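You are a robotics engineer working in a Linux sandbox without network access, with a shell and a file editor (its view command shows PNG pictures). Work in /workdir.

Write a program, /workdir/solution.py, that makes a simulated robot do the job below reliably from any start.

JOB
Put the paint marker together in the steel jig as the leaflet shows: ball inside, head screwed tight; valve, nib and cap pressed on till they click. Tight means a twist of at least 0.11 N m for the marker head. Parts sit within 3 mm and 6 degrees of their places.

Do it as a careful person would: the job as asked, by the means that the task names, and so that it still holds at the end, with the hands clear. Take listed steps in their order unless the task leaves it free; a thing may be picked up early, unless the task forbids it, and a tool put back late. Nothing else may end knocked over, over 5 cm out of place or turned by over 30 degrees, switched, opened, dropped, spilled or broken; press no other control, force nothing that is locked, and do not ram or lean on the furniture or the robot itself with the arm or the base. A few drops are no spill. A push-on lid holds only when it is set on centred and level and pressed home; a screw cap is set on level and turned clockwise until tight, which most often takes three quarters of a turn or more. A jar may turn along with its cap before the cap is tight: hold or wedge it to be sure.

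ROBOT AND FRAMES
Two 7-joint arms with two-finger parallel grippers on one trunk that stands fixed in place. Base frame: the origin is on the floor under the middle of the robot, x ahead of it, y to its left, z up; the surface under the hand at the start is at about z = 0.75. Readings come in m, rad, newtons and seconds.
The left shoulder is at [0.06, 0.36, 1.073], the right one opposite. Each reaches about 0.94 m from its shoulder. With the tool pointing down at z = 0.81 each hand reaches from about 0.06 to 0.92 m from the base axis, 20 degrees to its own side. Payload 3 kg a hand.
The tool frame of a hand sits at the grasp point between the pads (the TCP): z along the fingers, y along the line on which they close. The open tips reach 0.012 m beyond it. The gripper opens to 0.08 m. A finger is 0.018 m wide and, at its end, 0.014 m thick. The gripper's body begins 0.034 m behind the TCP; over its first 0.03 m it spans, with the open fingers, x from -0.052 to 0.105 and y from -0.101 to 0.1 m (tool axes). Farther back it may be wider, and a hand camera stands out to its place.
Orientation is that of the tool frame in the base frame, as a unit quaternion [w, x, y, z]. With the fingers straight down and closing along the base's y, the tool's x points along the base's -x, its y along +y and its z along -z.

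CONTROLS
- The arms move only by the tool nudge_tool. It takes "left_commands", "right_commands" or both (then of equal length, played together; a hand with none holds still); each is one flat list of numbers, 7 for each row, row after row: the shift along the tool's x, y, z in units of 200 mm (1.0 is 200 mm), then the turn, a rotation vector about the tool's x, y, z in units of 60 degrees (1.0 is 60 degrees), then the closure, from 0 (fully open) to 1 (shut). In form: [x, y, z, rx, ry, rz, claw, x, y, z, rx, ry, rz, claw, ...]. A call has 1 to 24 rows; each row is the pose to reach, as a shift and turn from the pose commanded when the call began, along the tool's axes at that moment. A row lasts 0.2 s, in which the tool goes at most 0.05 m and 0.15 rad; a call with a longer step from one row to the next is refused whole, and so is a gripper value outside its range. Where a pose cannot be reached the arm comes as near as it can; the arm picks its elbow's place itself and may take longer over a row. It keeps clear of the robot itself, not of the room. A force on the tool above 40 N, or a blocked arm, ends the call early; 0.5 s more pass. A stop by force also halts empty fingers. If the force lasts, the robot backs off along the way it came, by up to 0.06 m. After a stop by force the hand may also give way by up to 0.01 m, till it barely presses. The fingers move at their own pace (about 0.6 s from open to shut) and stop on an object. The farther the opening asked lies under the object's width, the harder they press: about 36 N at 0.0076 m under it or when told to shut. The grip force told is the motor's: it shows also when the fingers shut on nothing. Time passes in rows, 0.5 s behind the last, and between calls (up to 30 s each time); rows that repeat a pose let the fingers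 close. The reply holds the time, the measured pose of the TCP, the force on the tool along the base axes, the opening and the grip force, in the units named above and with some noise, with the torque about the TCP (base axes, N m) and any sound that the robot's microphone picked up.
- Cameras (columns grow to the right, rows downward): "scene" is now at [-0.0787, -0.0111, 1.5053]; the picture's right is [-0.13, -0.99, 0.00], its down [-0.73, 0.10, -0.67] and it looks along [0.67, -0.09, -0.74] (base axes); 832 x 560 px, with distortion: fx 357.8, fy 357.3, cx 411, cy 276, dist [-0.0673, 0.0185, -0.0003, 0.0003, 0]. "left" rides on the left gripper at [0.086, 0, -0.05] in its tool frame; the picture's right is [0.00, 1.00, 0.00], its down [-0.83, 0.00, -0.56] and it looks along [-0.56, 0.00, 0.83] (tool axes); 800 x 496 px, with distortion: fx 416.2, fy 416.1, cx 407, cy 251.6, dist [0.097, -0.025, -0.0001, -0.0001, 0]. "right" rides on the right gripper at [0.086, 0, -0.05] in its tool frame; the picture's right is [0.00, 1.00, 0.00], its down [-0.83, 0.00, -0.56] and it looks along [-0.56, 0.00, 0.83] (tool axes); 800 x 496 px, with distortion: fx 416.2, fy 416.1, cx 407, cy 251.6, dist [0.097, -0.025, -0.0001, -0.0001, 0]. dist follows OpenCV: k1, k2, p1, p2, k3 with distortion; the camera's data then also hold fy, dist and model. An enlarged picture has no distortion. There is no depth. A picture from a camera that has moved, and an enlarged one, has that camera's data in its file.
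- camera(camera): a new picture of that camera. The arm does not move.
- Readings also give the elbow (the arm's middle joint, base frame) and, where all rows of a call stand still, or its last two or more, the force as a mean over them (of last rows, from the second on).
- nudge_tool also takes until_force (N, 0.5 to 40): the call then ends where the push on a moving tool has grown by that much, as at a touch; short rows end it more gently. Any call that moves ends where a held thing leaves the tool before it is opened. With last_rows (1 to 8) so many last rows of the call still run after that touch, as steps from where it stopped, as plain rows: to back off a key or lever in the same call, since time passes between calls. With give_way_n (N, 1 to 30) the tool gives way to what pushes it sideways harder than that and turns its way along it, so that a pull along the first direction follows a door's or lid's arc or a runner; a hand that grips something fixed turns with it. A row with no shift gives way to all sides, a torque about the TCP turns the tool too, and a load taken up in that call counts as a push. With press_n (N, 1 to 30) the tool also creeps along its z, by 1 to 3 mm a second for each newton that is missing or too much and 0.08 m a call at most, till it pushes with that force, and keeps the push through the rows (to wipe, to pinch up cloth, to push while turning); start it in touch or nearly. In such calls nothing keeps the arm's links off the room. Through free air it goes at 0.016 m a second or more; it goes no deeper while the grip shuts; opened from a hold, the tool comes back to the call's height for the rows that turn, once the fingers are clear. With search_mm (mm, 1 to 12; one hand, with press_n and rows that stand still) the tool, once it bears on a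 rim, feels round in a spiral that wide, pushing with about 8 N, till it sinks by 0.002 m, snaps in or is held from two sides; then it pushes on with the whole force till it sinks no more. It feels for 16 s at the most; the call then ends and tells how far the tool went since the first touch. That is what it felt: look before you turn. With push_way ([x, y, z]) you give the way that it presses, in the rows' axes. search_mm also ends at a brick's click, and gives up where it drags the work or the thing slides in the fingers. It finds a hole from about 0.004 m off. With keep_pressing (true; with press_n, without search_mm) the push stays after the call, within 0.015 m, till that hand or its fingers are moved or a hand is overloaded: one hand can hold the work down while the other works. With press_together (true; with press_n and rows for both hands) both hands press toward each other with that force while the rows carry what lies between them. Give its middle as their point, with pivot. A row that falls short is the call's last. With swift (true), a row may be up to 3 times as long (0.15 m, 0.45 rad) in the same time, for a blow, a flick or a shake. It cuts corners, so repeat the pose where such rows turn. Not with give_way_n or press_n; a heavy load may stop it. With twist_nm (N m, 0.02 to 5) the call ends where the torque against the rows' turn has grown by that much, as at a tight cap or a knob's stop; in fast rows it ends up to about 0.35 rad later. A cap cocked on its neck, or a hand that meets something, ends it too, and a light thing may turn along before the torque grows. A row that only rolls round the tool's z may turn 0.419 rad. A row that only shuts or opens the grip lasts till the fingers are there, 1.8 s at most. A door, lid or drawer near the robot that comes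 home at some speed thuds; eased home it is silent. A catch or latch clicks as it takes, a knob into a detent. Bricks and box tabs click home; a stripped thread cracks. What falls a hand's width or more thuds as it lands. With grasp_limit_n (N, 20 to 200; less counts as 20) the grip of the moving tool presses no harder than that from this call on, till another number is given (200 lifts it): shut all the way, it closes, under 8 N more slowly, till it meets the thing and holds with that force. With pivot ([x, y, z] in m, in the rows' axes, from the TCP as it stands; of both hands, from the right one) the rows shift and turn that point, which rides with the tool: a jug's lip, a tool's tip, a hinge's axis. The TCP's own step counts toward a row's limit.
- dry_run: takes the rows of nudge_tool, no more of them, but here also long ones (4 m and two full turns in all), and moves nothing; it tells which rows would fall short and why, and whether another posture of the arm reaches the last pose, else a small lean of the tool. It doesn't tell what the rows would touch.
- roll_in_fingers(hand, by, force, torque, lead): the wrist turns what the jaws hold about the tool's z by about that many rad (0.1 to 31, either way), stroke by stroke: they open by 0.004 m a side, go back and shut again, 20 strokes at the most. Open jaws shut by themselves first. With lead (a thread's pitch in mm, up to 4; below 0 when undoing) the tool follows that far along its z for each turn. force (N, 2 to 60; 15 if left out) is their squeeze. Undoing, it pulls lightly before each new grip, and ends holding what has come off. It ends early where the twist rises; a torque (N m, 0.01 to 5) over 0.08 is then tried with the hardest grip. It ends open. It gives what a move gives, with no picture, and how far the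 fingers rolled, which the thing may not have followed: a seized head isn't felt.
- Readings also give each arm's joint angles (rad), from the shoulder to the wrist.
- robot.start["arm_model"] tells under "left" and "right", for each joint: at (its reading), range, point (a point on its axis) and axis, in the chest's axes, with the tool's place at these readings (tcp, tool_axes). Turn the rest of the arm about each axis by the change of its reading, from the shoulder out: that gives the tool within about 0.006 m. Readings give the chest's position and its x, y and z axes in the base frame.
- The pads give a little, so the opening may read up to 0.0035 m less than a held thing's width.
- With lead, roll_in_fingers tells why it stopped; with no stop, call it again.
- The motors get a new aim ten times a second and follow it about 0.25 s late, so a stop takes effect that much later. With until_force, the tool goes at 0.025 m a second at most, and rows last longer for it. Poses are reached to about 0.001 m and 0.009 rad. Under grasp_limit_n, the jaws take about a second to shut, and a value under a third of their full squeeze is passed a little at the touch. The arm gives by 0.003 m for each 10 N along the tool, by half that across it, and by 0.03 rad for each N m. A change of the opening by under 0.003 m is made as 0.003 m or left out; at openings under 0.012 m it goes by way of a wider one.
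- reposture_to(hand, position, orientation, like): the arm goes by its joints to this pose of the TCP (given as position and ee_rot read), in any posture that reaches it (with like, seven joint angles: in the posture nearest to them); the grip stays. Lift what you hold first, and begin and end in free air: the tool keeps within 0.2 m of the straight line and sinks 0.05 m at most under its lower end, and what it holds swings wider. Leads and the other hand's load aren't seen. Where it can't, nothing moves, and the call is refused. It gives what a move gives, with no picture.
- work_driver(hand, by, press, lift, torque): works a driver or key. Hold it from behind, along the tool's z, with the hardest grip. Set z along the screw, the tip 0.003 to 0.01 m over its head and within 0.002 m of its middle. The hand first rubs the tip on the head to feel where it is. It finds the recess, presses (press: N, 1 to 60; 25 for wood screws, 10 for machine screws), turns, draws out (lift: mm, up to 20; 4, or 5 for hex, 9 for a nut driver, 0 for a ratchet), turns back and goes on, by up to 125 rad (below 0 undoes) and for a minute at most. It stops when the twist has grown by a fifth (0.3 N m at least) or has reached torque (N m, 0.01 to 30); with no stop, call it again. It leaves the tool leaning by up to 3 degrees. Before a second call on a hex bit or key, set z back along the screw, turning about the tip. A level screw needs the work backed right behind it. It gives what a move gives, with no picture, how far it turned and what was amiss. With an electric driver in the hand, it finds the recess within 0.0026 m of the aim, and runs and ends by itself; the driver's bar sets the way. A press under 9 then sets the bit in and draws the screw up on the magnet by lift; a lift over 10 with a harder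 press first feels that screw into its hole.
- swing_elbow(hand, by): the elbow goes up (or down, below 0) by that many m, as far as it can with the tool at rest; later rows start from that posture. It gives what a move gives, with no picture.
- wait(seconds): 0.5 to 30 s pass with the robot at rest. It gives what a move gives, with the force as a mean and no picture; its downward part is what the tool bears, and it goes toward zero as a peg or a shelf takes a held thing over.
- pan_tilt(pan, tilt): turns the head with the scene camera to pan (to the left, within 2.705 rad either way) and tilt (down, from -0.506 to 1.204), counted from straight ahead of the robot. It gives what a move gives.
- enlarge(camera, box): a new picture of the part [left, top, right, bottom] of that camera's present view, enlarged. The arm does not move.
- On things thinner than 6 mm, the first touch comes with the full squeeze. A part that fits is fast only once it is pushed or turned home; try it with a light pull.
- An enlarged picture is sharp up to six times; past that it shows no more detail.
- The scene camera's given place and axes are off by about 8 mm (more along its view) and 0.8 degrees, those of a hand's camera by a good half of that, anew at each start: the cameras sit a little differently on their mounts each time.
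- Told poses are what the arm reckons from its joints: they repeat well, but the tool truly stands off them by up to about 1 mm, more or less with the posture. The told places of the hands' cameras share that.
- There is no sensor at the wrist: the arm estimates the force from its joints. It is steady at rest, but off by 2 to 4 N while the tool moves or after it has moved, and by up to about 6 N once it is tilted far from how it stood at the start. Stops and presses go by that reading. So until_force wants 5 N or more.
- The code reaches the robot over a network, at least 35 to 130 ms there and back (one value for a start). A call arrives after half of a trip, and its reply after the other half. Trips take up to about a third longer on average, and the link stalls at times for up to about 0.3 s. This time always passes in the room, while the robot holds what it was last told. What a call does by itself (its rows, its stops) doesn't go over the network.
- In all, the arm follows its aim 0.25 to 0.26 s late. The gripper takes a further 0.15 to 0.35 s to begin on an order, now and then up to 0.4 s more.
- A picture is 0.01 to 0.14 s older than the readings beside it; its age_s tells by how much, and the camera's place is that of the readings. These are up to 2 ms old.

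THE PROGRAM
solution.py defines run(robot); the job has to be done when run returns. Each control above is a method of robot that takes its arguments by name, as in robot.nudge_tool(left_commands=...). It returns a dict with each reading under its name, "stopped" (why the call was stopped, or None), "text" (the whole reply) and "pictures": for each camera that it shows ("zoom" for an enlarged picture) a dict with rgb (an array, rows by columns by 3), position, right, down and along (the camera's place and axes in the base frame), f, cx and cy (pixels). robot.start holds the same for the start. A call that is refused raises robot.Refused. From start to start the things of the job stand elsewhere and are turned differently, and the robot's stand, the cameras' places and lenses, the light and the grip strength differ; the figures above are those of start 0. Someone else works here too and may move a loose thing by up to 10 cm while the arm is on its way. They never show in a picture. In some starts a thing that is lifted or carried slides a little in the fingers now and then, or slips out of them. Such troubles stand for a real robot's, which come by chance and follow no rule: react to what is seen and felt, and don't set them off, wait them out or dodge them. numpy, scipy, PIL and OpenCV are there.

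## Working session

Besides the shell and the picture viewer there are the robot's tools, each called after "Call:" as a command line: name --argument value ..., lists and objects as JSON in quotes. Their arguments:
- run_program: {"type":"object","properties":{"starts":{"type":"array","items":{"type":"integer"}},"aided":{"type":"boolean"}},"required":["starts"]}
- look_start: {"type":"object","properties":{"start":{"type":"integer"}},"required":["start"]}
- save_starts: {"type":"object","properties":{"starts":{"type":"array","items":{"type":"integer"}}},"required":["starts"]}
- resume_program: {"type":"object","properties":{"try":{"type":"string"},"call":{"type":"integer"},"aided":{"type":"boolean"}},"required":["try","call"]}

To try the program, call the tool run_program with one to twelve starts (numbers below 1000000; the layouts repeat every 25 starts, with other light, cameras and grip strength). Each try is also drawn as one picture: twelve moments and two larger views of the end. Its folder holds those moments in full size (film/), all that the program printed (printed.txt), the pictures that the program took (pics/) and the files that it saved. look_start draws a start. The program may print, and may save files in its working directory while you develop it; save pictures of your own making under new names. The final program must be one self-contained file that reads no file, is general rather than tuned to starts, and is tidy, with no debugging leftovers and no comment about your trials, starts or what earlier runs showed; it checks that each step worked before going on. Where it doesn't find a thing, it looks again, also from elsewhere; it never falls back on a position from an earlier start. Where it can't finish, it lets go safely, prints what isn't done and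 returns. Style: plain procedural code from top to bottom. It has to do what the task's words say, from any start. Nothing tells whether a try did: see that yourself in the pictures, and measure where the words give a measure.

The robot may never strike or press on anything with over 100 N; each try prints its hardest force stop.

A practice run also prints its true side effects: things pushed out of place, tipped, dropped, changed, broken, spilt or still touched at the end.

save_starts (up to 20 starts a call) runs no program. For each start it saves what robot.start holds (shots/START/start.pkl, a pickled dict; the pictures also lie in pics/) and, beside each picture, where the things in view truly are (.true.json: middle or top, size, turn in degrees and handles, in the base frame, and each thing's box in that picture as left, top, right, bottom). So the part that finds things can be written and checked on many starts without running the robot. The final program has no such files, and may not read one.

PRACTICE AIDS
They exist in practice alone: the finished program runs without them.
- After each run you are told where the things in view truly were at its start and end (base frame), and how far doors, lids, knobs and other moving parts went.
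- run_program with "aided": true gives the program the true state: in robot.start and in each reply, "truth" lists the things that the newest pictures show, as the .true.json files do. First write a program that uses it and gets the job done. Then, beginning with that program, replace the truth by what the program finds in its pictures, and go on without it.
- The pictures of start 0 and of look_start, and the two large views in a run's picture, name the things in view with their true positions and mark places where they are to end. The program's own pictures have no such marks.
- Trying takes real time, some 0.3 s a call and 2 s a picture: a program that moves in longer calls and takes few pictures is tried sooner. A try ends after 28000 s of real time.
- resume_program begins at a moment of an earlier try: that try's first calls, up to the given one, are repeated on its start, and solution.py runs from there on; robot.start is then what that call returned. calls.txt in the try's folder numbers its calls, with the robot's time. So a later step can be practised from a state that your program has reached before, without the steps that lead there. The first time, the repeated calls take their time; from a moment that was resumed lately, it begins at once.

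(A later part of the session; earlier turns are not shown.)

```bash
cd /workdir && cat p6_job.py
```

```text
# --------------------------------------------------- picking up, setting down

def look_closely(hand, name):
    """Measures a part from the present pose and one beside it, and with it the board and the part's neighbours."""
    here, point = tool(hand), middle(name, state["at"][name])
    beside = here @ shift([[0, 0.055, -0.015], [0, -0.055, -0.015], [0.04, 0, -0.04], [0, 0, -0.06]])
    q, strain = solve(hand, beside, joints(hand), 15)
    free = np.isfinite(strain) & (clearance(carried(beside, gripper(0.08)), obstacles()) > 0.012) & (arm_clearance(hand, q) > 0.012)
    views = []
    for stop in list(beside[free][:1]) + [here]:
        follow(hand, [stop])
        views.append(zoom_on(hand, name, point, 12 * MM))
    around = look_at(hand, point + 0.07 * np.array([[1, 1, 0], [1, -1, 0], [-1, 1, 0], [-1, -1, 0]]))
    if around is not None:
        before = state["board"]  #DEV
        state["board"] = fit_board(state["board"], [around], 3 * MM, 0.004)
        dshow(around, [(state["board"], board_edges)], 'board'); print('   board moved', (state["board"] - before)[:2, 3] * 1000)  #DEV
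    if not recognise(name, views, point, 12 * MM):
        return False
    for neighbour in set(state["at"]) - {name, "marker", "jig"}:
        T = state["at"][neighbour]
        if distance(SHAPES[neighbour], apply(inverse(T), point)) < 0.06:
            spot_check(hand, neighbour, T)
    return True


def holds(hand):
    """Whether the hand still has what it took; if not, it opens."""
    if hand in state["held"] and width(hand) < 4 * MM:
        print("The %s slipped out of the fingers." % state["held"].pop(hand)[0])
        set_fingers(hand, 0.08)
    return hand in state["held"]


def take(name, way):
    """Grips a part from just before it and lifts it."""
    hand = way["hand"]
    set_fingers(hand, way["opening"])
    if follow(hand, [way["pose"] @ shift(-0.04 * UP)], 0.015) and creep(hand, way["pose"]) < 3 * MM:
        set_fingers(hand, 0)
        dsay('gripped', hand); print('   goal', way['pose'][:3, 3] * 1000, 'span %.1f' % (way['span'] * 1000))  #DEV
        if -4.5 * MM < width(hand) - way["span"] < 2 * MM:
            part = state["at"].pop(name) @ way["approach"] @ inverse(way["grasp"])
            in_hand = inverse(tool(hand)) @ part
            in_hand[1, 3] = inverse(way["grasp"])[1, 3]
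            state["held"][hand] = (name, in_hand)
            follow(hand, [shift(0.045 * UP) @ tool(hand)], 0.012)
            if holds(hand):
                return True
    dsay('NOT TAKEN', hand)  #DEV
    set_fingers(hand, max(way["opening"], width(hand) + 4 * MM))
    follow(hand, [shift(0.02 * UP) @ way["pose"] @ shift(-0.05 * UP)], 0.015)
    return False


def fetch(name, chooser):
    """Picks a part up in the way that the chooser likes best after a close look; returns that way, or None."""
    way = chooser(name)
    for _ in range(4):
        if way is None:
            return None
        hand = way["hand"]
        print(name, chooser.__name__, hand, way['kind'], '%.2f' % way['total'])  #DEV
        park(other(hand))
        set_fingers(hand, 0.08)
        if not (travel(hand, way["pose"] @ shift(-STAND_OFF * UP), way["q"]) and look_closely(hand, name)):
            return None
        way = chooser(name)
        if way is not None and way["hand"] == hand and gap_angle(tool(hand), way["pose"]) < 20:
            print('   then', way['kind'], '%.2f' % way['total'])  #DEV
            return way if follow(hand, [way["pose"] @ shift(-STAND_OFF * UP)]) and take(name, way) else None
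    return None


def let_go(hand, way):
    """Opens the fingers a little and draws them back from what they held."""
    state["held"].pop(hand, None)
    set_fingers(hand, max(way["opening"], width(hand) + 7 * MM))
    follow(hand, [tool(hand)] * 3 + [tool(hand) @ shift(-0.06 * UP)], 0.012)
    set_fingers(hand, 0.08)


def set_down(way):
    """Sets the held part down in a free place, if possible so that it can be picked from there and fitted."""
    hand = way["hand"]
    name, in_hand = state["held"][hand]
    options = placings(name, way)
    for option in options[:24:4]:
        state["at"][name] = settled(name, option["part"])
        option["cost"] += (choose(name) or {"total": 20})["total"] - 30
        del state["at"][name]
    park(other(hand))
    for option in sorted(options, key=lambda option: option["cost"])[:5]:
        goal = option["part"] @ inverse(in_hand)
        print('   set down', name, middle(name, option['part']) * 1000, option['part'][:3, 2], '%.1f' % option['cost'])  #DEV
        arrived = travel(hand, shift(0.05 * UP) @ goal, option["q"])
        if not holds(hand):
            return False
        if arrived:
            creep(hand, shift(-3 * MM * UP) @ goal)
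            dsay('down', hand); print('   goal', goal[:3, 3] * 1000)  #DEV
            state["at"][name] = settled(name, option["part"])
            let_go(hand, way)
            return True
    return False


def move_aside(name):
    way = fetch(name, choose_loose)
    return way is not None and set_down(way)


def make_room(name):
    """Moves a part that can't be taken as it lies, or else a neighbour that is in the way."""
    if choose_loose(name) is not None:
        return move_aside(name)
    point = middle(name, state["at"][name])
    neighbours = sorted(set(state["at"]) - {name, "jig", "marker"}, key=lambda n: np.linalg.norm(middle(n, state["at"][n]) - point))
    for neighbour in neighbours:
        T = state["at"].pop(neighbour)
        helps = choose_loose(name) is not None
        state["at"][neighbour] = T
        if helps and choose_loose(neighbour) is not None:
            return move_aside(neighbour)
    return False


# ----------------------------------------------------------------- fitting

CLICKING = ("valve", "nib", "cap")
FIRM_PUSH = 31.0
TIGHT = 0.22
PITCH = 2.0


def ease_off(hand, axis, rest):
    for _ in range(4):
        push = (force(hand) - rest) @ axis
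        if push > 3:
            nudge(hand, [shift(0.35 * MM * push * axis) @ tool(hand)] * 3)


def insert(hand):
    """Lowers the held part along the axis in small steps, giving way to what guides it.

    True if it clicked, or came to rest no higher than it should.
    """
    name = state["held"][hand][0]
    axes, rest, clicks = seat(name, 0)[:3, :3], force(hand), state["clicks"]
    aim, near = np.zeros(2), landing(name) + (5 if name == "ring" else 3.5)
    for _ in range(70):
        push, place = (force(hand) - rest) @ axes, offset(hand)
        print('         %.1f %.1f %.1f  F %.0f %.0f %.1f' % (*place, *push))  #DEV
        limit = 9.0 if place[2] > near else FIRM_PUSH if name in CLICKING else 5.0
        if state["clicks"] > clicks or push[2] > limit or place[2] < landing(name) - (0 if name == "ball" else 9):
            break
        sideways = np.linalg.norm(push[:2])
        if push[2] < 3 and sideways < 3:
            aside = 0.5 * (aim - place[:2])
        else:
            aside = 0.25 * max(0.0, sideways - 1.5) * unit(push[:2])
            aim = place[:2] + aside
        stopped = nudge(hand, [shift(axes @ np.r_[aside, -2.0] * MM) @ tool(hand)] * 3)["stopped"]
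        if stopped or not holds(hand):
            break
    if hand not in state["held"]:
        return False
    depth = offset(hand)[2]
    ease_off(hand, axes[:, 2], rest)
    return state["clicks"] > clicks or (depth <= near and (name == "ball" or depth > landing(name) - 9))


def feel_for_hole(hand):
    """Feels round from where the held part bears on a rim, and takes where it sinks in for the axis."""
    name = state["held"][hand][0]
    down = -seat(name, 0)[:3, 2] @ tool(hand)[:3, :3]
    nudge(hand, [tool(hand)] * 3, press_n=8, search_mm=4, push_way=down.tolist())
    if holds(hand):
        astray = seat(name, 0)[:3, :2] @ offset(hand)[:2] * MM
        state["held"][hand] = (name, inverse(tool(hand)) @ shift(-astray) @ held_pose(hand))
        nudge(hand, [tool(hand) @ shift(-2 * MM * down)] * 3)


def fit(name, way):
    """Carries the held part to the marker, lines it up and lowers it in; True if it went in and was let go."""
    hand = way["hand"]
    cost, above, q = fittings(name, way, [hand])[hand]
    if not (np.isfinite(cost) and travel(hand, above, q) and holds(hand)):
        return False
    seen, watched = measure(hand, False), False
    if seen and not move_exactly(hand, lined_up(hand, MOUTH[name] + 10), 0.01, until_force=8):
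        return False
    if name != "ball":
        watched = watch(other(hand), held_pose(hand)[:3, 3])
    print('   watched', watched)  #DEV
    for attempt in range(3):
        for height in (5, 3):
            if not (holds(hand) and measure(hand, watched)):
                return False
            move_exactly(hand, lined_up(hand, MOUTH[name] + height), 0.005)
        went_in = holds(hand) and insert(hand)
        if not went_in and attempt > 0 and holds(hand) and offset(hand)[2] > landing(name):
            feel_for_hole(hand)
            went_in = holds(hand) and insert(hand)
        if went_in:
            let_go(hand, way)
            return True
        print('   JAM')  #DEV
        if holds(hand):
            follow(hand, [shift((MOUTH[name] + 8 - offset(hand)[2]) * MM * seat(name, 0)[:3, 2]) @ tool(hand)], 0.005)
    return False


def over_marker(height):
    """Brings a hand over the marker, along its axis; returns it with its pose for the TCP at that height (mm)."""
    poses = seat("marker", height) @ pose(about("z", np.arange(0, 360, 15.0)) @ DOWN, [0, 0, 0])
    options = []
    for hand in HANDS:
        cost, q = arm_cost(hand, poses, poses @ shift(-STAND_OFF * UP))
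        cost += 0.3 * np.abs(q[:, 6] - state["arm"][hand]["range"][6].mean())
        options += [(cost[k], hand, poses[k], q[k]) for k in np.argsort(cost)[:2] if np.isfinite(cost[k])]
    for _, hand, goal, q in sorted(options, key=lambda option: option[0]):
        park(other(hand))
        set_fingers(hand, 0.08)
        if travel(hand, goal @ shift(-STAND_OFF * UP), q):
            return hand, goal
    return None, None


def seen_from_above(hand, goal, name):
    """Corrects the marker's pose, and the tool's goal with it, by the hand's view of it with the part set on."""
    model, before = LOOKS["marker"], state["at"]["marker"]
    LOOKS["marker"] = model + bodies_at(name, landing(name))
    view = look_at(hand, apply(before, surface(LOOKS["marker"])[surface(LOOKS["marker"])[:, 2] > 0.08]), 0.015)
    T, support = refine("marker", before, [view], 3 * MM, 2.5 * MM, 0.008)
    dshow(view, [(T, edges_of('marker'))], name + '_above'); print('   above %.2f' % support, (apply(T, 0.12 * UP) - apply(before, 0.12 * UP)) * 1000)  #DEV
    LOOKS["marker"] = model
    state["at"]["marker"] = T if support > 0.3 else before
    return state["at"]["marker"] @ inverse(before) @ goal


def press_home(name):
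    """Pushes a part that sits on the marker home with the fingertips; True if it clicks or is as deep as it goes."""
    top = HOME[name] + HEIGHT[name] / MM + 12.3
    hand, goal = over_marker(top)
    if hand is None:
        return False
    goal, clicks = seen_from_above(hand, goal, name), state["clicks"]
    set_fingers(hand, 0)
    follow(hand, [goal @ shift(-0.03 * UP)], 0.015)
    rest = force(hand)
    creep(hand, goal)
    for _ in range(16):
        if state["clicks"] == clicks and (rest - force(hand)) @ goal[:3, 2] < FIRM_PUSH:
            nudge(hand, [tool(hand) @ shift(1.5 * MM * UP)] * 3)
            dsay('press', hand)  #DEV
    short = (goal[:3, 3] - tool(hand)[:3, 3]) @ goal[:3, 2]
    follow(hand, [goal @ shift(-STAND_OFF * UP)], 0.01)
    set_fingers(hand, 0.08)
    return state["clicks"] > clicks or abs(short) < 2.5 * MM


def screw_tight():
    """Turns the head down its thread; True if it goes a good way and then twice meets the twist asked for."""
    hand, goal = over_marker(landing("head") + 24)
    if hand is None:
        return False
    goal = seen_from_above(hand, goal, "head")
    set_fingers(hand, 0.043)
    stops = 0
    if follow(hand, [goal @ shift(-0.04 * UP)], 0.015) and creep(hand, goal) < 3 * MM:
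        for _ in range(6):
            reply = order("roll_in_fingers", hand=hand, by=14, force=15, torque=TIGHT, lead=PITCH)
            dsay('rolled', hand)  #DEV
            state["rolled"] += reply["fingers rolled"]
            twisted = "twist" in (reply["stopped"] or "")
            stops = stops * (reply["fingers rolled"] < 0.6) + 1 if twisted else 0
            if stops == 2:
                break
    set_fingers(hand, 0.048)
    follow(hand, [tool(hand) @ shift(-STAND_OFF * UP)], 0.015)
    return stops == 2 and state["rolled"] > 0.6 * 2 * np.pi * THREAD_LENGTH / PITCH


# ------------------------------------------------------------------ the job

STEPS = {"barrel": "barrel set in the jig", "ball": "ball put in the barrel", "valve": "valve pressed on",
         "ring": "ring put on the valve", "head": "head screwed tight", "nib": "nib pressed in", "cap": "cap pressed on"}


def measure_jig():
    """Looks at the jig from close by, and stands the marker's model in its pocket."""
    poses = shift(middle("jig", state["at"]["jig"])) @ pose(about("z", np.arange(-60, 61, 30.0)) @ DOWN, [0, 0, 0.15])
    for hand in sorted(HANDS, key=lambda hand: -SIDE[hand] * poses[0, 1, 3]):
        poses[:, 2, 3] = TABLE_Z + (0.24 if state["done"] else 0.17)
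        q, strain = solve(hand, poses)
        k = np.argmin(strain + 0.1 * np.abs(np.arange(-2, 3)))
        if np.isfinite(strain[k]) and park(other(hand)) and travel(hand, poses[k], q[k]) and look_closely(hand, "jig"):
            break
    state["jig"] = state["at"]["jig"]
    if state["done"]:
        state["at"]["marker"] = seat("barrel", 0)


def take_stock(names):
    """Looks where these parts and the jig are now; returns those it didn't find."""
    missing = survey(names + ["jig"])
    if state["jig"] is not None:
        now = state["at"].get("jig", state["jig"])
        if np.linalg.norm((now - state["jig"])[:2, 3]) < 9 * MM and abs(now[:3, 0] @ state["jig"][:3, 0]) > 0.995:
            state["at"]["jig"] = state["jig"]
            return [name for name in missing if name != "jig"]
    if "jig" not in missing:
        measure_jig()
    return missing


def shut_in_later():
    """The parts that no hand could pick up once the marker stands in the jig."""
    lying, shut_in = state["at"], []
    state["at"] = dict(lying, marker=seat("barrel", 0))
    names = list(STEPS)
    for k, name in enumerate(names[1:], 1):
        state["at"].pop(names[k - 1], None)
        model_marker(names[:k])
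        if name in lying and choose(name) is None and choose_loose(name) is None:
            shut_in.append(name)
    state["at"] = lying
    return shut_in


def sits_on_marker(name):
    """Whether a part that is nowhere on the table is on the marker."""
    hand = over_marker(HOME[name] + HEIGHT[name] / MM + 12)[0]
    return hand is not None and shows_on_marker(name, hand)


def mount(name):
    """Does one step of the leaflet, starting afresh from a look round whenever something goes amiss."""
    names = list(STEPS)[len(state["done"]):]
    for _ in range(8):
        clicks = state["clicks"]
        if "jig" in take_stock(names):
            return False
        if name not in state["at"]:
            if name not in state["handled"] or not (name == "ball" or sits_on_marker(name)):
                continue
        elif choose(name) is None:
            make_room(name)
            continue
        else:
            way = fetch(name, choose)
            if way is None:
                continue
            state["handled"].add(name)
            hand = way["hand"]
            if not fit(name, way):
                if holds(hand) and not set_down(way) and holds(hand):
                    return False
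                continue
            if name == "barrel":
                state["at"]["marker"], state["jig"] = seat("barrel", 0), state["at"]["jig"]
            if name != "ball" and not (shows_on_marker(name, hand) or sits_on_marker(name)):
                continue
        if name == "head":
            if screw_tight():
                return True
        elif name not in CLICKING or state["clicks"] > clicks or press_home(name):
            return True
    return False


def assemble():
    for hand in HANDS:
        calibrate(hand, state["robot"].start["pictures"][hand], tool(hand))
    if "jig" in take_stock(list(STEPS)):
        return
    for name in shut_in_later():
        print('SHUT IN', name)  #DEV
        for _ in range(4):
            if name in state["at"] and name in shut_in_later():
                make_room(name)
                take_stock(list(STEPS))
    for name in STEPS:
        if not mount(name):
            return
        state["done"].append(name)
        model_marker(state["done"])
        state["at"].setdefault("marker", seat("barrel", 0))
        save(name)  #DEV


def run(robot):
    state.update(robot=robot, reply=robot.start, closure=dict.fromkeys(HANDS, 0.0), camera={}, board=None, jig=None,
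                 at={}, held={}, handled=set(), done=[], clicks=0, rolled=0.0)
    state['truth'] = {t['name']: t for t in robot.start.get('truth', [])}  #DEV
    load_arms(robot.start)
    assemble()
    for hand in HANDS:
        park(hand)
    left = [text for name, text in STEPS.items() if name not in state["done"]]
    print("Not done: " + ", ".join(left) + "." if left else "The marker is put together.")
```

```bash
cd /workdir && cat p5_search.py p5_fit.py dev_common.py dev_run.py
```

```text
# --------------------------------------------------------------- searching

WORK_AREA = np.array([[0.26, -0.4], [1.02, 0.44]])
SPOT_SIZE = {"jig": 28, "barrel": 16, "head": 12, "cap": 12, "valve": 7, "ring": 8, "nib": 8, "ball": 3.5}
LOOKOUTS = [("left", [0.44, 0.14, 1.31]), ("right", [0.44, -0.11, 1.31]), ("left", [0.58, 0.3, 1.24]),
            ("right", [0.62, -0.2, 1.26]), ("left", [0.36, 0.02, 1.2])]
TILES = [[left, top, left + 400, top + 248] for left in (50, 350) for top in (15, 215)]


def board_edges(T, view, reach):
    points, along = segments(np.array(rectangle(155, 90, 8)) * MM, 3 * MM)[:2]
    columns = [(points, along, points * (np.abs(along) < 0.5) * [1, 1, 0], np.full(len(points), "board"))]
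    circle = about("z", np.arange(0, 360, 12.0))
    for place, (nest,), _ in ON_BOARD[1:]:
        radius, height = nest["profile"][2]
        columns.append((apply(place, radius * circle[:, :, 0] + height * UP), circle[:, :, 1], circle[:, :, 0],
                        np.full(len(circle), "")))
    return [np.concatenate(column) for column in zip(*columns)]


def fit_board(T, views, stray, turning):
    return fit_edges(board_edges, T, views, np.array([5, 3, 2, 1.2]) * MM, (stray, stray, 1e-5, 1e-5, 1e-5, turning))[0]


def find_board(views):
    """The board's pose on the table, from its colour in views from above; None if it isn't there."""
    cells = np.stack(np.meshgrid(*[np.arange(low, high, 2 * MM) for low, high in WORK_AREA.T], [BOARD_Z]), -1)[:, :, 0]
    total, count = np.zeros((2,) + cells.shape[:2], np.float32)
    for view in views:
        pixels = project(view, cells)
        seen = in_sight(view, pixels)
        total += seen * (2 * sample(tone(view, "board"), pixels) - 1)
        count += seen
    offsets = np.stack(np.meshgrid(*[np.arange(-100, 101) * 2 * MM] * 2, [0]), -1)[:, :, 0]
    best = (0.0, None)
    for yaw in range(-15, 16, 3):
        outside = off_axis(WORKPLACE[0][1][0], offsets @ about("z", yaw))
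        inner, outer = (outside < 0) & (outside > -0.02), (outside > 0) & (outside < 0.02)
        score = cv2.filter2D(total / np.maximum(count, 1), -1, np.float32(inner / inner.sum() - outer / outer.sum()))
        _, peak, _, (column, row) = cv2.minMaxLoc(score)
        if peak > best[0]:
            best = (peak, pose(about("z", yaw), cells[row, column]))
    if best[0] < 0.5:
        return None
    return fit_board(shift((TABLE_Z - BOARD_Z) * UP) @ best[1], views, 10 * MM, 0.05)


def spots(name, views):
    """Resting poses at which a part's colour stands out and nothing known is in the way, best match first."""
    peaks = []
    for view in views:
        seen = cv2.resize(tone(view, LOOKS[name][0]["tone"]) * view["free"], None, fx=0.5, fy=0.5, interpolation=cv2.INTER_AREA)
        size = 0.5 * SPOT_SIZE[name] * MM * view["f"] * -view["eye"][2, 2] / (view["eye"][2, 3] - BOARD_Z)
        blob = cv2.GaussianBlur(seen, (0, 0), 0.8 * size) - cv2.GaussianBlur(seen, (0, 0), 2 * size)
        top = (blob == cv2.dilate(blob, np.ones((9, 9), np.uint8))) & (blob > 0.04)
        peaks += [(blob[row, column], view, 2.0 * np.array([column, row])) for row, column in np.argwhere(top)]
    things = [(T, shape, 0.0) for T, shape, _ in obstacles()[len(ON_BOARD):] if shape is not SHAPES[name]]
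    found, places = [], []
    for _, view, pixel in sorted(peaks, key=lambda peak: -peak[0]):
        sight = on_level(view, pixel, BOARD_Z + np.arange(0.008, 0.3, 0.006))
        outside = np.any(sight[0, :2] < WORK_AREA[0]) or np.any(sight[0, :2] > WORK_AREA[1])
        if outside or sum(np.linalg.norm(place - sight[0]) < SPOT_SIZE[name] * MM for place in places) > 1:
            continue
        if len(found) < 8 and clearance(np.pad(sight, ((0, 0), (0, 1)))[None], things)[0] > 1.5 * MM:
            places.append(sight[0])
            found.append(guesses(name, view, pixel, (4 + SPOT_SIZE[name]) * MM)[0])
    return sorted(found, key=lambda spot: -spot[0])


def rested(name, T, eye, reach):
    """The pose moved along the line of sight onto the table or the board, where that is within reach."""
    points = apply(T, surface(SHAPES[name]))
    on_board = off_axis(ON_BOARD[0][1][0], apply(inverse(state["board"]), points)) < -2 * MM
    gap = (points[:, 2] - np.where(on_board, BOARD_Z, TABLE_Z)).min()
    way = eye - T[:3, 3]
    state["gap"] = gap  #DEV
    return settled(name, shift(way / way[2] * min(-gap, reach) * (gap < reach)) @ T)


def zoom_on(hand, name, point, play):
    radius = np.linalg.norm(surface(SHAPES[name]) - HEIGHT[name] / 2 * UP, axis=1).max()
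    return look_at(hand, point + radius * np.vstack([np.eye(3), -np.eye(3)]), play)


def recognise(name, views, point, play):
    """Notes a part's pose if the views (of one camera) show it within play of the point; True if they do."""
    views = [view for view in views if view is not None]
    if not views:
        return False
    view, eye = views[-1], views[-1]["eye"][:3, 3]
    ranked = guesses(name, view, project(view, point), play)
    starts = []
    for score, T in ranked:
        if score > ranked[0][0] - 0.25 and len(starts) < 6 and all(gap_angle(T, U) > 15.5 for U in starts):
            starts.append(T)
    if name in state["at"]:
        starts.append(state["at"][name])
    fits = [refine(name, T, [view], 4 * MM) for T in starts]
    if name in ("nib", "cap", "barrel"):
        fits += [refine(name, flipped(name, T), [view], 4 * MM) for T, _ in sorted(fits, key=lambda fit: -fit[1])[:2]]
    T, support = max(fits, key=lambda fit: fit[1] + 0.5 * likeness(name, fit[0], view))
    if len(views) > 1:
        T, support = max((refine(name, shift(nearer * MM * unit(eye - T[:3, 3])) @ T, views) for nearer in (-7, 0, 7, 14)),
                         key=lambda fit: fit[1])
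    colour = max(likeness(name, T, view) for view in views)
    dshow(view, [(T, edges_of(name))], name); print('   seen', name, len(views), 'sup %.2f col %.2f' % (support, colour), np.array([f[1] for f in fits]), derr(name, rested(name, T, eye, 0.015 * np.linalg.norm(eye - point))), 'gap %.1f' % (state['gap'] * 1000))  #DEV
    if colour < 0.55 or support < 0.2:
        return False
    state["at"][name] = rested(name, T, eye, 0.015 * np.linalg.norm(eye - point))
    return True


def spot_check(hand, name, T):
    point = middle(name, T)
    return recognise(name, [zoom_on(hand, name, point, 12 * MM)], point, 12 * MM)


def lookout(hand, eye):
    """The tool's pose that puts the camera at eye, facing the middle of the work area."""
    mount = state["camera"][hand]["mount"]
    R = swing(DOWN @ mount[:3, 2], np.array([0.6, 0.03, TABLE_Z]) - eye) @ DOWN
    return pose(R, eye - R @ mount[:3, 3])


def survey(names):
    """Looks for these parts from above, from one side after the other; returns those it didn't find."""
    missing = [name for name in SPOT_SIZE if name in names]
    for hand, eye in LOOKOUTS:
        if not (park(other(hand)) and travel(hand, lookout(hand, eye))):
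            continue
        set_fingers(hand, 0.08)
        missing = [name for name in missing if not (name in state["at"] and spot_check(hand, name, state["at"][name]))]
        if missing:
            tiles = [enlarge(hand, box) for box in TILES]
            for k, tile in enumerate(tiles): dshow(tile, [], 'tile')  #DEV
            if state["board"] is None:
                state["board"] = find_board(tiles)
            if state["board"] is not None:
                missing = [name for name in missing
                           if not any(spot_check(hand, name, T) for score, T in spots(name, tiles)[:2] if score > 0.55)]
        if not missing:
            break
    for name in missing:
        state["at"].pop(name, None)
    return missing


# --------------------------------------------------------- lining a part up

def held_pose(hand):
    return tool(hand) @ state["held"][hand][1]


def bodies_at(name, height):
    return [solid(body["profile"] / MM, body["tone"], body["half"] / MM, body["creased"], height) for body in SHAPES[name]]


def model_marker(names):
    """Makes the marker's model of these parts."""
    SHAPES["marker"] = LOOKS["marker"] = [body for name in names if name != "ball" for body in bodies_at(name, HOME[name])]


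def masked(view, blocks, border):
    """The view without the outlines of these sets of points, widened by border (m)."""
    free = view["free"].copy()
    for points in blocks:
        outer = cv2.convexHull(np.round(project(view, points)).astype(np.int32))
        reach = border * view["f"] / np.linalg.norm(points.mean(0) - view["eye"][:3, 3])
        cv2.polylines(cv2.fillConvexPoly(free, outer, 0), [outer], True, 0, max(1, int(2 * reach)))
    return dict(view, free=free)


def watch(watcher, point):
    """Sets a hand where its camera sees the point from another side than the other hand's does."""
    hand = other(watcher)
    azimuth, rise = (a.ravel() for a in np.meshgrid(np.arange(0, 360, 12.0), [14.0, 24.0, 34.0]))
    out = (about("z", azimuth) @ about("y", -rise))[:, :, 0]
    R = about("z", azimuth + 180) @ about("y", rise - 44) @ DOWN
    poses = pose(R, point + 0.36 * out - R @ state["camera"][watcher]["mount"][:3, 3])
    own = eye_of(hand)[:3, 3] - point
    apart = np.abs((azimuth - np.degrees(np.arctan2(own[1], own[0])) + 90) % 180 - 90)
    q, strain = solve(watcher, poses)
    sight = np.pad(point + np.linspace(0.035, 0.35, 32)[:, None] * out[:, None], ((0, 0), (0, 0), (0, 1)))
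    balls = np.vstack([carried(tool(hand)[None], gripper(width(hand)))[0], arm_balls(hand, joints(hand)[None])[0]])
    open_way = (np.linalg.norm(sight[:, :, None, :3] - balls[:, :3], axis=3) - balls[:, 3]).min((1, 2))
    gap = np.minimum(clearance(carried(poses, gripper(0.08)), obstacles()), arm_clearance(watcher, q))
    cost = strain + ((apart - 60) / 25) ** 2 + np.abs(rise - 24) / 30 + 2 * np.maximum(0, 1 - open_way / 0.02)
    cost[(gap < 0.035) | (open_way < 4 * MM) | (clearance(sight, obstacles()) < 4 * MM) | (apart < 25)] = np.inf
    return any(np.isfinite(cost[k]) and travel(watcher, poses[k], q[k]) for k in np.argsort(cost)[:4])


def in_fingers(name, part, hand, view):
    """Fits a held part's pose, allowing that it has slid or turned between the pads."""
    pad, closing = apply(tool(hand), PAD_MIDDLE * UP), tool(hand)[:3, 1]
    best = refine(name, part, [view], 3 * MM, 3 * MM, 0.06)
    for _ in range(3):
        T = best[0]
        sizes = (-1, 1) if best[1] > 0.4 else (-3, -2, -1, 1, 2, 3)
        slips = [slip for size in sizes for slip in (
            shift(5 * MM * size * T[:3, 2]), shift(4 * MM * size * np.cross(closing, T[:3, 2])),
            shift(-4 * MM * size * UP), turned_about(pad, turn(0.17 * size * closing)))]
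        rival = max((refine(name, slip @ T, [view], 3 * MM, 3 * MM, 0.06) for slip in slips), key=lambda fit: fit[1])
        if rival[1] < best[1] + 0.08:
            break
        best = rival
    return best


def sighting(hand, viewer):
    """The poses of the held part and of what takes it, as one camera sees them, and how sure that is."""
    name, part = state["held"][hand][0], held_pose(hand)
    target = "jig" if name == "barrel" else "marker"
    base, body = state["at"][target], apply(part, surface(SHAPES[name]))
    around = surface(LOOKS[target])
    if target == "marker":
        around = np.vstack([0.065 * UP, around[around[:, 2] > 0.08]])
    view = look_at(viewer, np.vstack([body, apply(base, around)]), 6 * MM)
    if view is None:
        return part, base, 0.0
    near = np.sign(apply(inverse(tool(hand)), view["eye"][:3, 3])[1])
    fingers = [apply(tool(hand), on_finger(block, near, width(hand))) for block in FINGER_BLOCKS] * (viewer != hand)
    seen, sure = refine(target, base, [masked(view, fingers + [body], 2.5 * MM)], 4 * MM, 4 * MM, 0.012)
    drift = (apply(seen @ inverse(base), part[:3, 3]) - part[:3, 3]) * (viewer != hand)
    view = masked(view, [points + drift for points in fingers], 1.0 * MM)
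    before = shift(drift) @ part  #DEV
    part, surer = (part, 1.0) if name == "ball" else in_fingers(name, shift(drift) @ part, hand, view)
    dshow(view, [(part, edges_of(name)), (seen, edges_of(target))], name + '_' + viewer); print('      sight', viewer, '%.2f %.2f' % (sure, surer), 'base', (seen[:3, 3] - base[:3, 3]) * 1000, 'part', (middle(name, part) - middle(name, before)) * 1000, '%.1f' % angle(part[:3, 2], before[:3, 2]))  #DEV
    return part, seen, min(sure, surer)


def weight(way, along):
    """Trust in a measure that is good across a line of sight, and only that share of it along the line."""
    return np.eye(3) - (1 - along) * np.outer(unit(way), unit(way))


def measure(hand, watched):
    """Brings the held part's pose in the hand and the marker's up to date; False if no camera makes them out."""
    name = state["held"][hand][0]
    target = "jig" if name == "barrel" else "marker"
    part, base, sure = sighting(hand, hand)
    if sure > 0.22:
        state["at"][target], state["held"][hand] = base, (name, inverse(tool(hand)) @ part)
    part_seen, base_seen, sure_beside = sighting(hand, other(hand)) if watched else (None, None, 0.0)
    if sure_beside > 0.25:
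        part = held_pose(hand)
        own, side = (part[:3, 3] - eye_of(viewer)[:3, 3] for viewer in (hand, other(hand)))
        moved = state["at"][target] @ inverse(base_seen) @ part_seen
        trust, flat = (1.0 if sure > 0.22 else 0.1), [1, 1, 0]
        place = np.linalg.solve(trust * weight(own, 0.02) + weight(side, 0.0),
                                weight(side, 0.0) @ (moved[:3, 3] - part[:3, 3]))
        lean = np.linalg.solve(trust * weight(own * flat, 0.03) + weight(side * flat, 0.03),
                               weight(side * flat, 0.03) @ (moved[:3, 2] - part[:3, 2]))
        print('      fused', place * 1000, np.degrees(lean))  #DEV
        part = pose(swing(part[:3, 2], part[:3, 2] + lean) @ part[:3, :3], part[:3, 3] + place)
        state["held"][hand] = (name, inverse(tool(hand)) @ part)
    return sure > 0.22 or sure_beside > 0.25


def lined_up(hand, height):
    """The tool's pose at which the held part stands on the marker's axis with its underside that high (mm)."""
    name, in_hand = state["held"][hand]
    part, goal = held_pose(hand), seat(name, height)
    R = swing(part[:3, 2], goal[:3, 2]) @ part[:3, :3]
    if name == "barrel":
        R = goal[:3, :3] @ about("z", 180.0 * (part[:3, 0] @ goal[:3, 0] < 0))
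    return pose(R, goal[:3, 3]) @ inverse(in_hand)


def offset(hand):
    """Where the held part's underside is, in mm from the foot of the marker's axis."""
    return apply(inverse(seat(state["held"][hand][0], 0)), held_pose(hand)[:3, 3]) / MM


def shows_on_marker(name, hand):
    """Whether the hand's camera sees the part's colour where the part stands out of the marker."""
    new = bodies_at(name, landing(name))
    T = seat(name, 0)
    view = look_at(hand, apply(T, surface(new)), 12 * MM)
    if view is None:
        return False
    eye, shares = apply(inverse(T), view["eye"][:3, 3]), []
    for body in new:
        points = (body["rings"][1:] + body["rings"][:-1]) / 2
        points = points[np.sum(body["faces"] * unit(eye - points), 2) > 0.35]
        covered = hidden(new + (SHAPES["marker"] if name != "barrel" else []), points, eye)
        pixels = project(view, apply(T, points[~covered & (points[:, 2] > 0.03)]))
        if len(pixels):
            shares += list(sample(tone(view, body["tone"]), pixels)[in_sight(view, pixels)])
    dshow(view, [(T, lambda T, v, r: outline(new, eye, True))], name + '_on'); print('      shows', name, hand, len(shares), '%.2f' % np.mean(shares + [0]))  #DEV
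    return len(shares) > 10 and np.mean(shares) > 0.5


import pickle, json, time
np.set_printoptions(precision=2, suppress=True, linewidth=200)
FULL={'jig':'steel jig','barrel':'marker barrel','ball':'mixing ball','valve':'marker valve','ring':'yellow flow ring','head':'marker head','nib':'marker nib','cap':'marker cap','board':'paint marker board'}
def dshow(v,items,tag):
    im=np.clip(v['rgb'][...,::-1]*255,0,255).astype(np.uint8).copy()
    im[v['free']<0.5]//=2
    for T,ed in items:
        e=ed(T,v,0.0005)
        for u,t in zip(project(v,apply(T,e[0])),e[3]):
            if abs(u).max()<5000: cv2.circle(im,tuple(int(x) for x in np.round(u*8)),8,(0,255,0) if t else (0,0,255),-1,cv2.LINE_AA,3)
    state['nshow']=state.get('nshow',0)+1
    pickle.dump(dict(rgb=cv2.imencode('.png',np.clip(v['rgb']*170,0,255).astype(np.uint8))[1],free=cv2.imencode('.png',v['free'].astype(np.uint8))[1],eye=v['eye'],f=v['f'],centre=v['centre'],poses=[T for T,e in items],tools={h:tool(h) for h in HANDS},widths={h:width(h) for h in HANDS},at=state['at'],held=state['held'],board=state.get('board')),open('v%03d_%s.pkl'%(state['nshow'],tag),'wb'))
    cv2.putText(im,'%d %s'%(state['nshow'],tag),(5,20),0,0.7,(255,255,0),2)
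    cv2.imwrite('d%03d_%s.jpg'%(state['nshow'],tag),im)
def dtext(r): return [l for l in r['text'].split('\n') if l and not l.startswith(('left_','right_','time','chest','head pan','left joints','right joints','stops so'))] or ''
def dsay(tag,h):
    r=state['reply']; print('  ',tag,h[0],np.array(r[h+'_position'])*1000,'F',np.array(r[h+'_contact_force']),'w %.1f'%(1000*width(h)))
_order=order
def order(name,**a):
    r=_order(name,**a); state['calls']=state.get('calls',0)+1
    if name!='enlarge' and dtext(r): print('      #%d'%state['calls'],name,dtext(r))
    return r
def save(tag): pickle.dump({k:v for k,v in state.items() if k not in('robot','reply')},open(tag+'.pkl','wb')); print('SAVED',tag,state['calls'])
def restore(robot,tag):
    import glob
    best=None
    for f in sorted(glob.glob('/workdir/runs/*/%s.pkl'%tag)):
        s=pickle.load(open(f,'rb'))
        if 'sig' in s and np.abs(s['sig']-np.r_[robot.start['left_position'],robot.start['right_position']]).max()<0.002: best=s
    state.update(best); state.update(robot=robot,reply=robot.start)
    model_marker(state['done'])
def save(tag):
    state['HOME']={n:HOME[n] for n in state['done']}
    state['sig']=np.r_[state['reply']['left_position'],state['reply']['right_position']]
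    pickle.dump({k:v for k,v in state.items() if k not in('robot','reply')},open(tag+'.pkl','wb')); print('SAVED',tag,state['calls'])
def guarded(f,robot):
    import traceback
    try: f(robot)
    except Exception: print(traceback.format_exc())
    print('\n'*2500)
def derr(name,T):
    t=state.get('truth',{}).get(FULL[name])
    s='%s ax %s'%(middle(name,T)*1000,T[:3,2])
    return s+(' err %s tilt %d/%d'%((middle(name,T)-t['centre'])*1000,angle(T[:3,2],UP),t['tilt']) if t else '')
_run=run
def run(robot): guarded(_run,robot)
```

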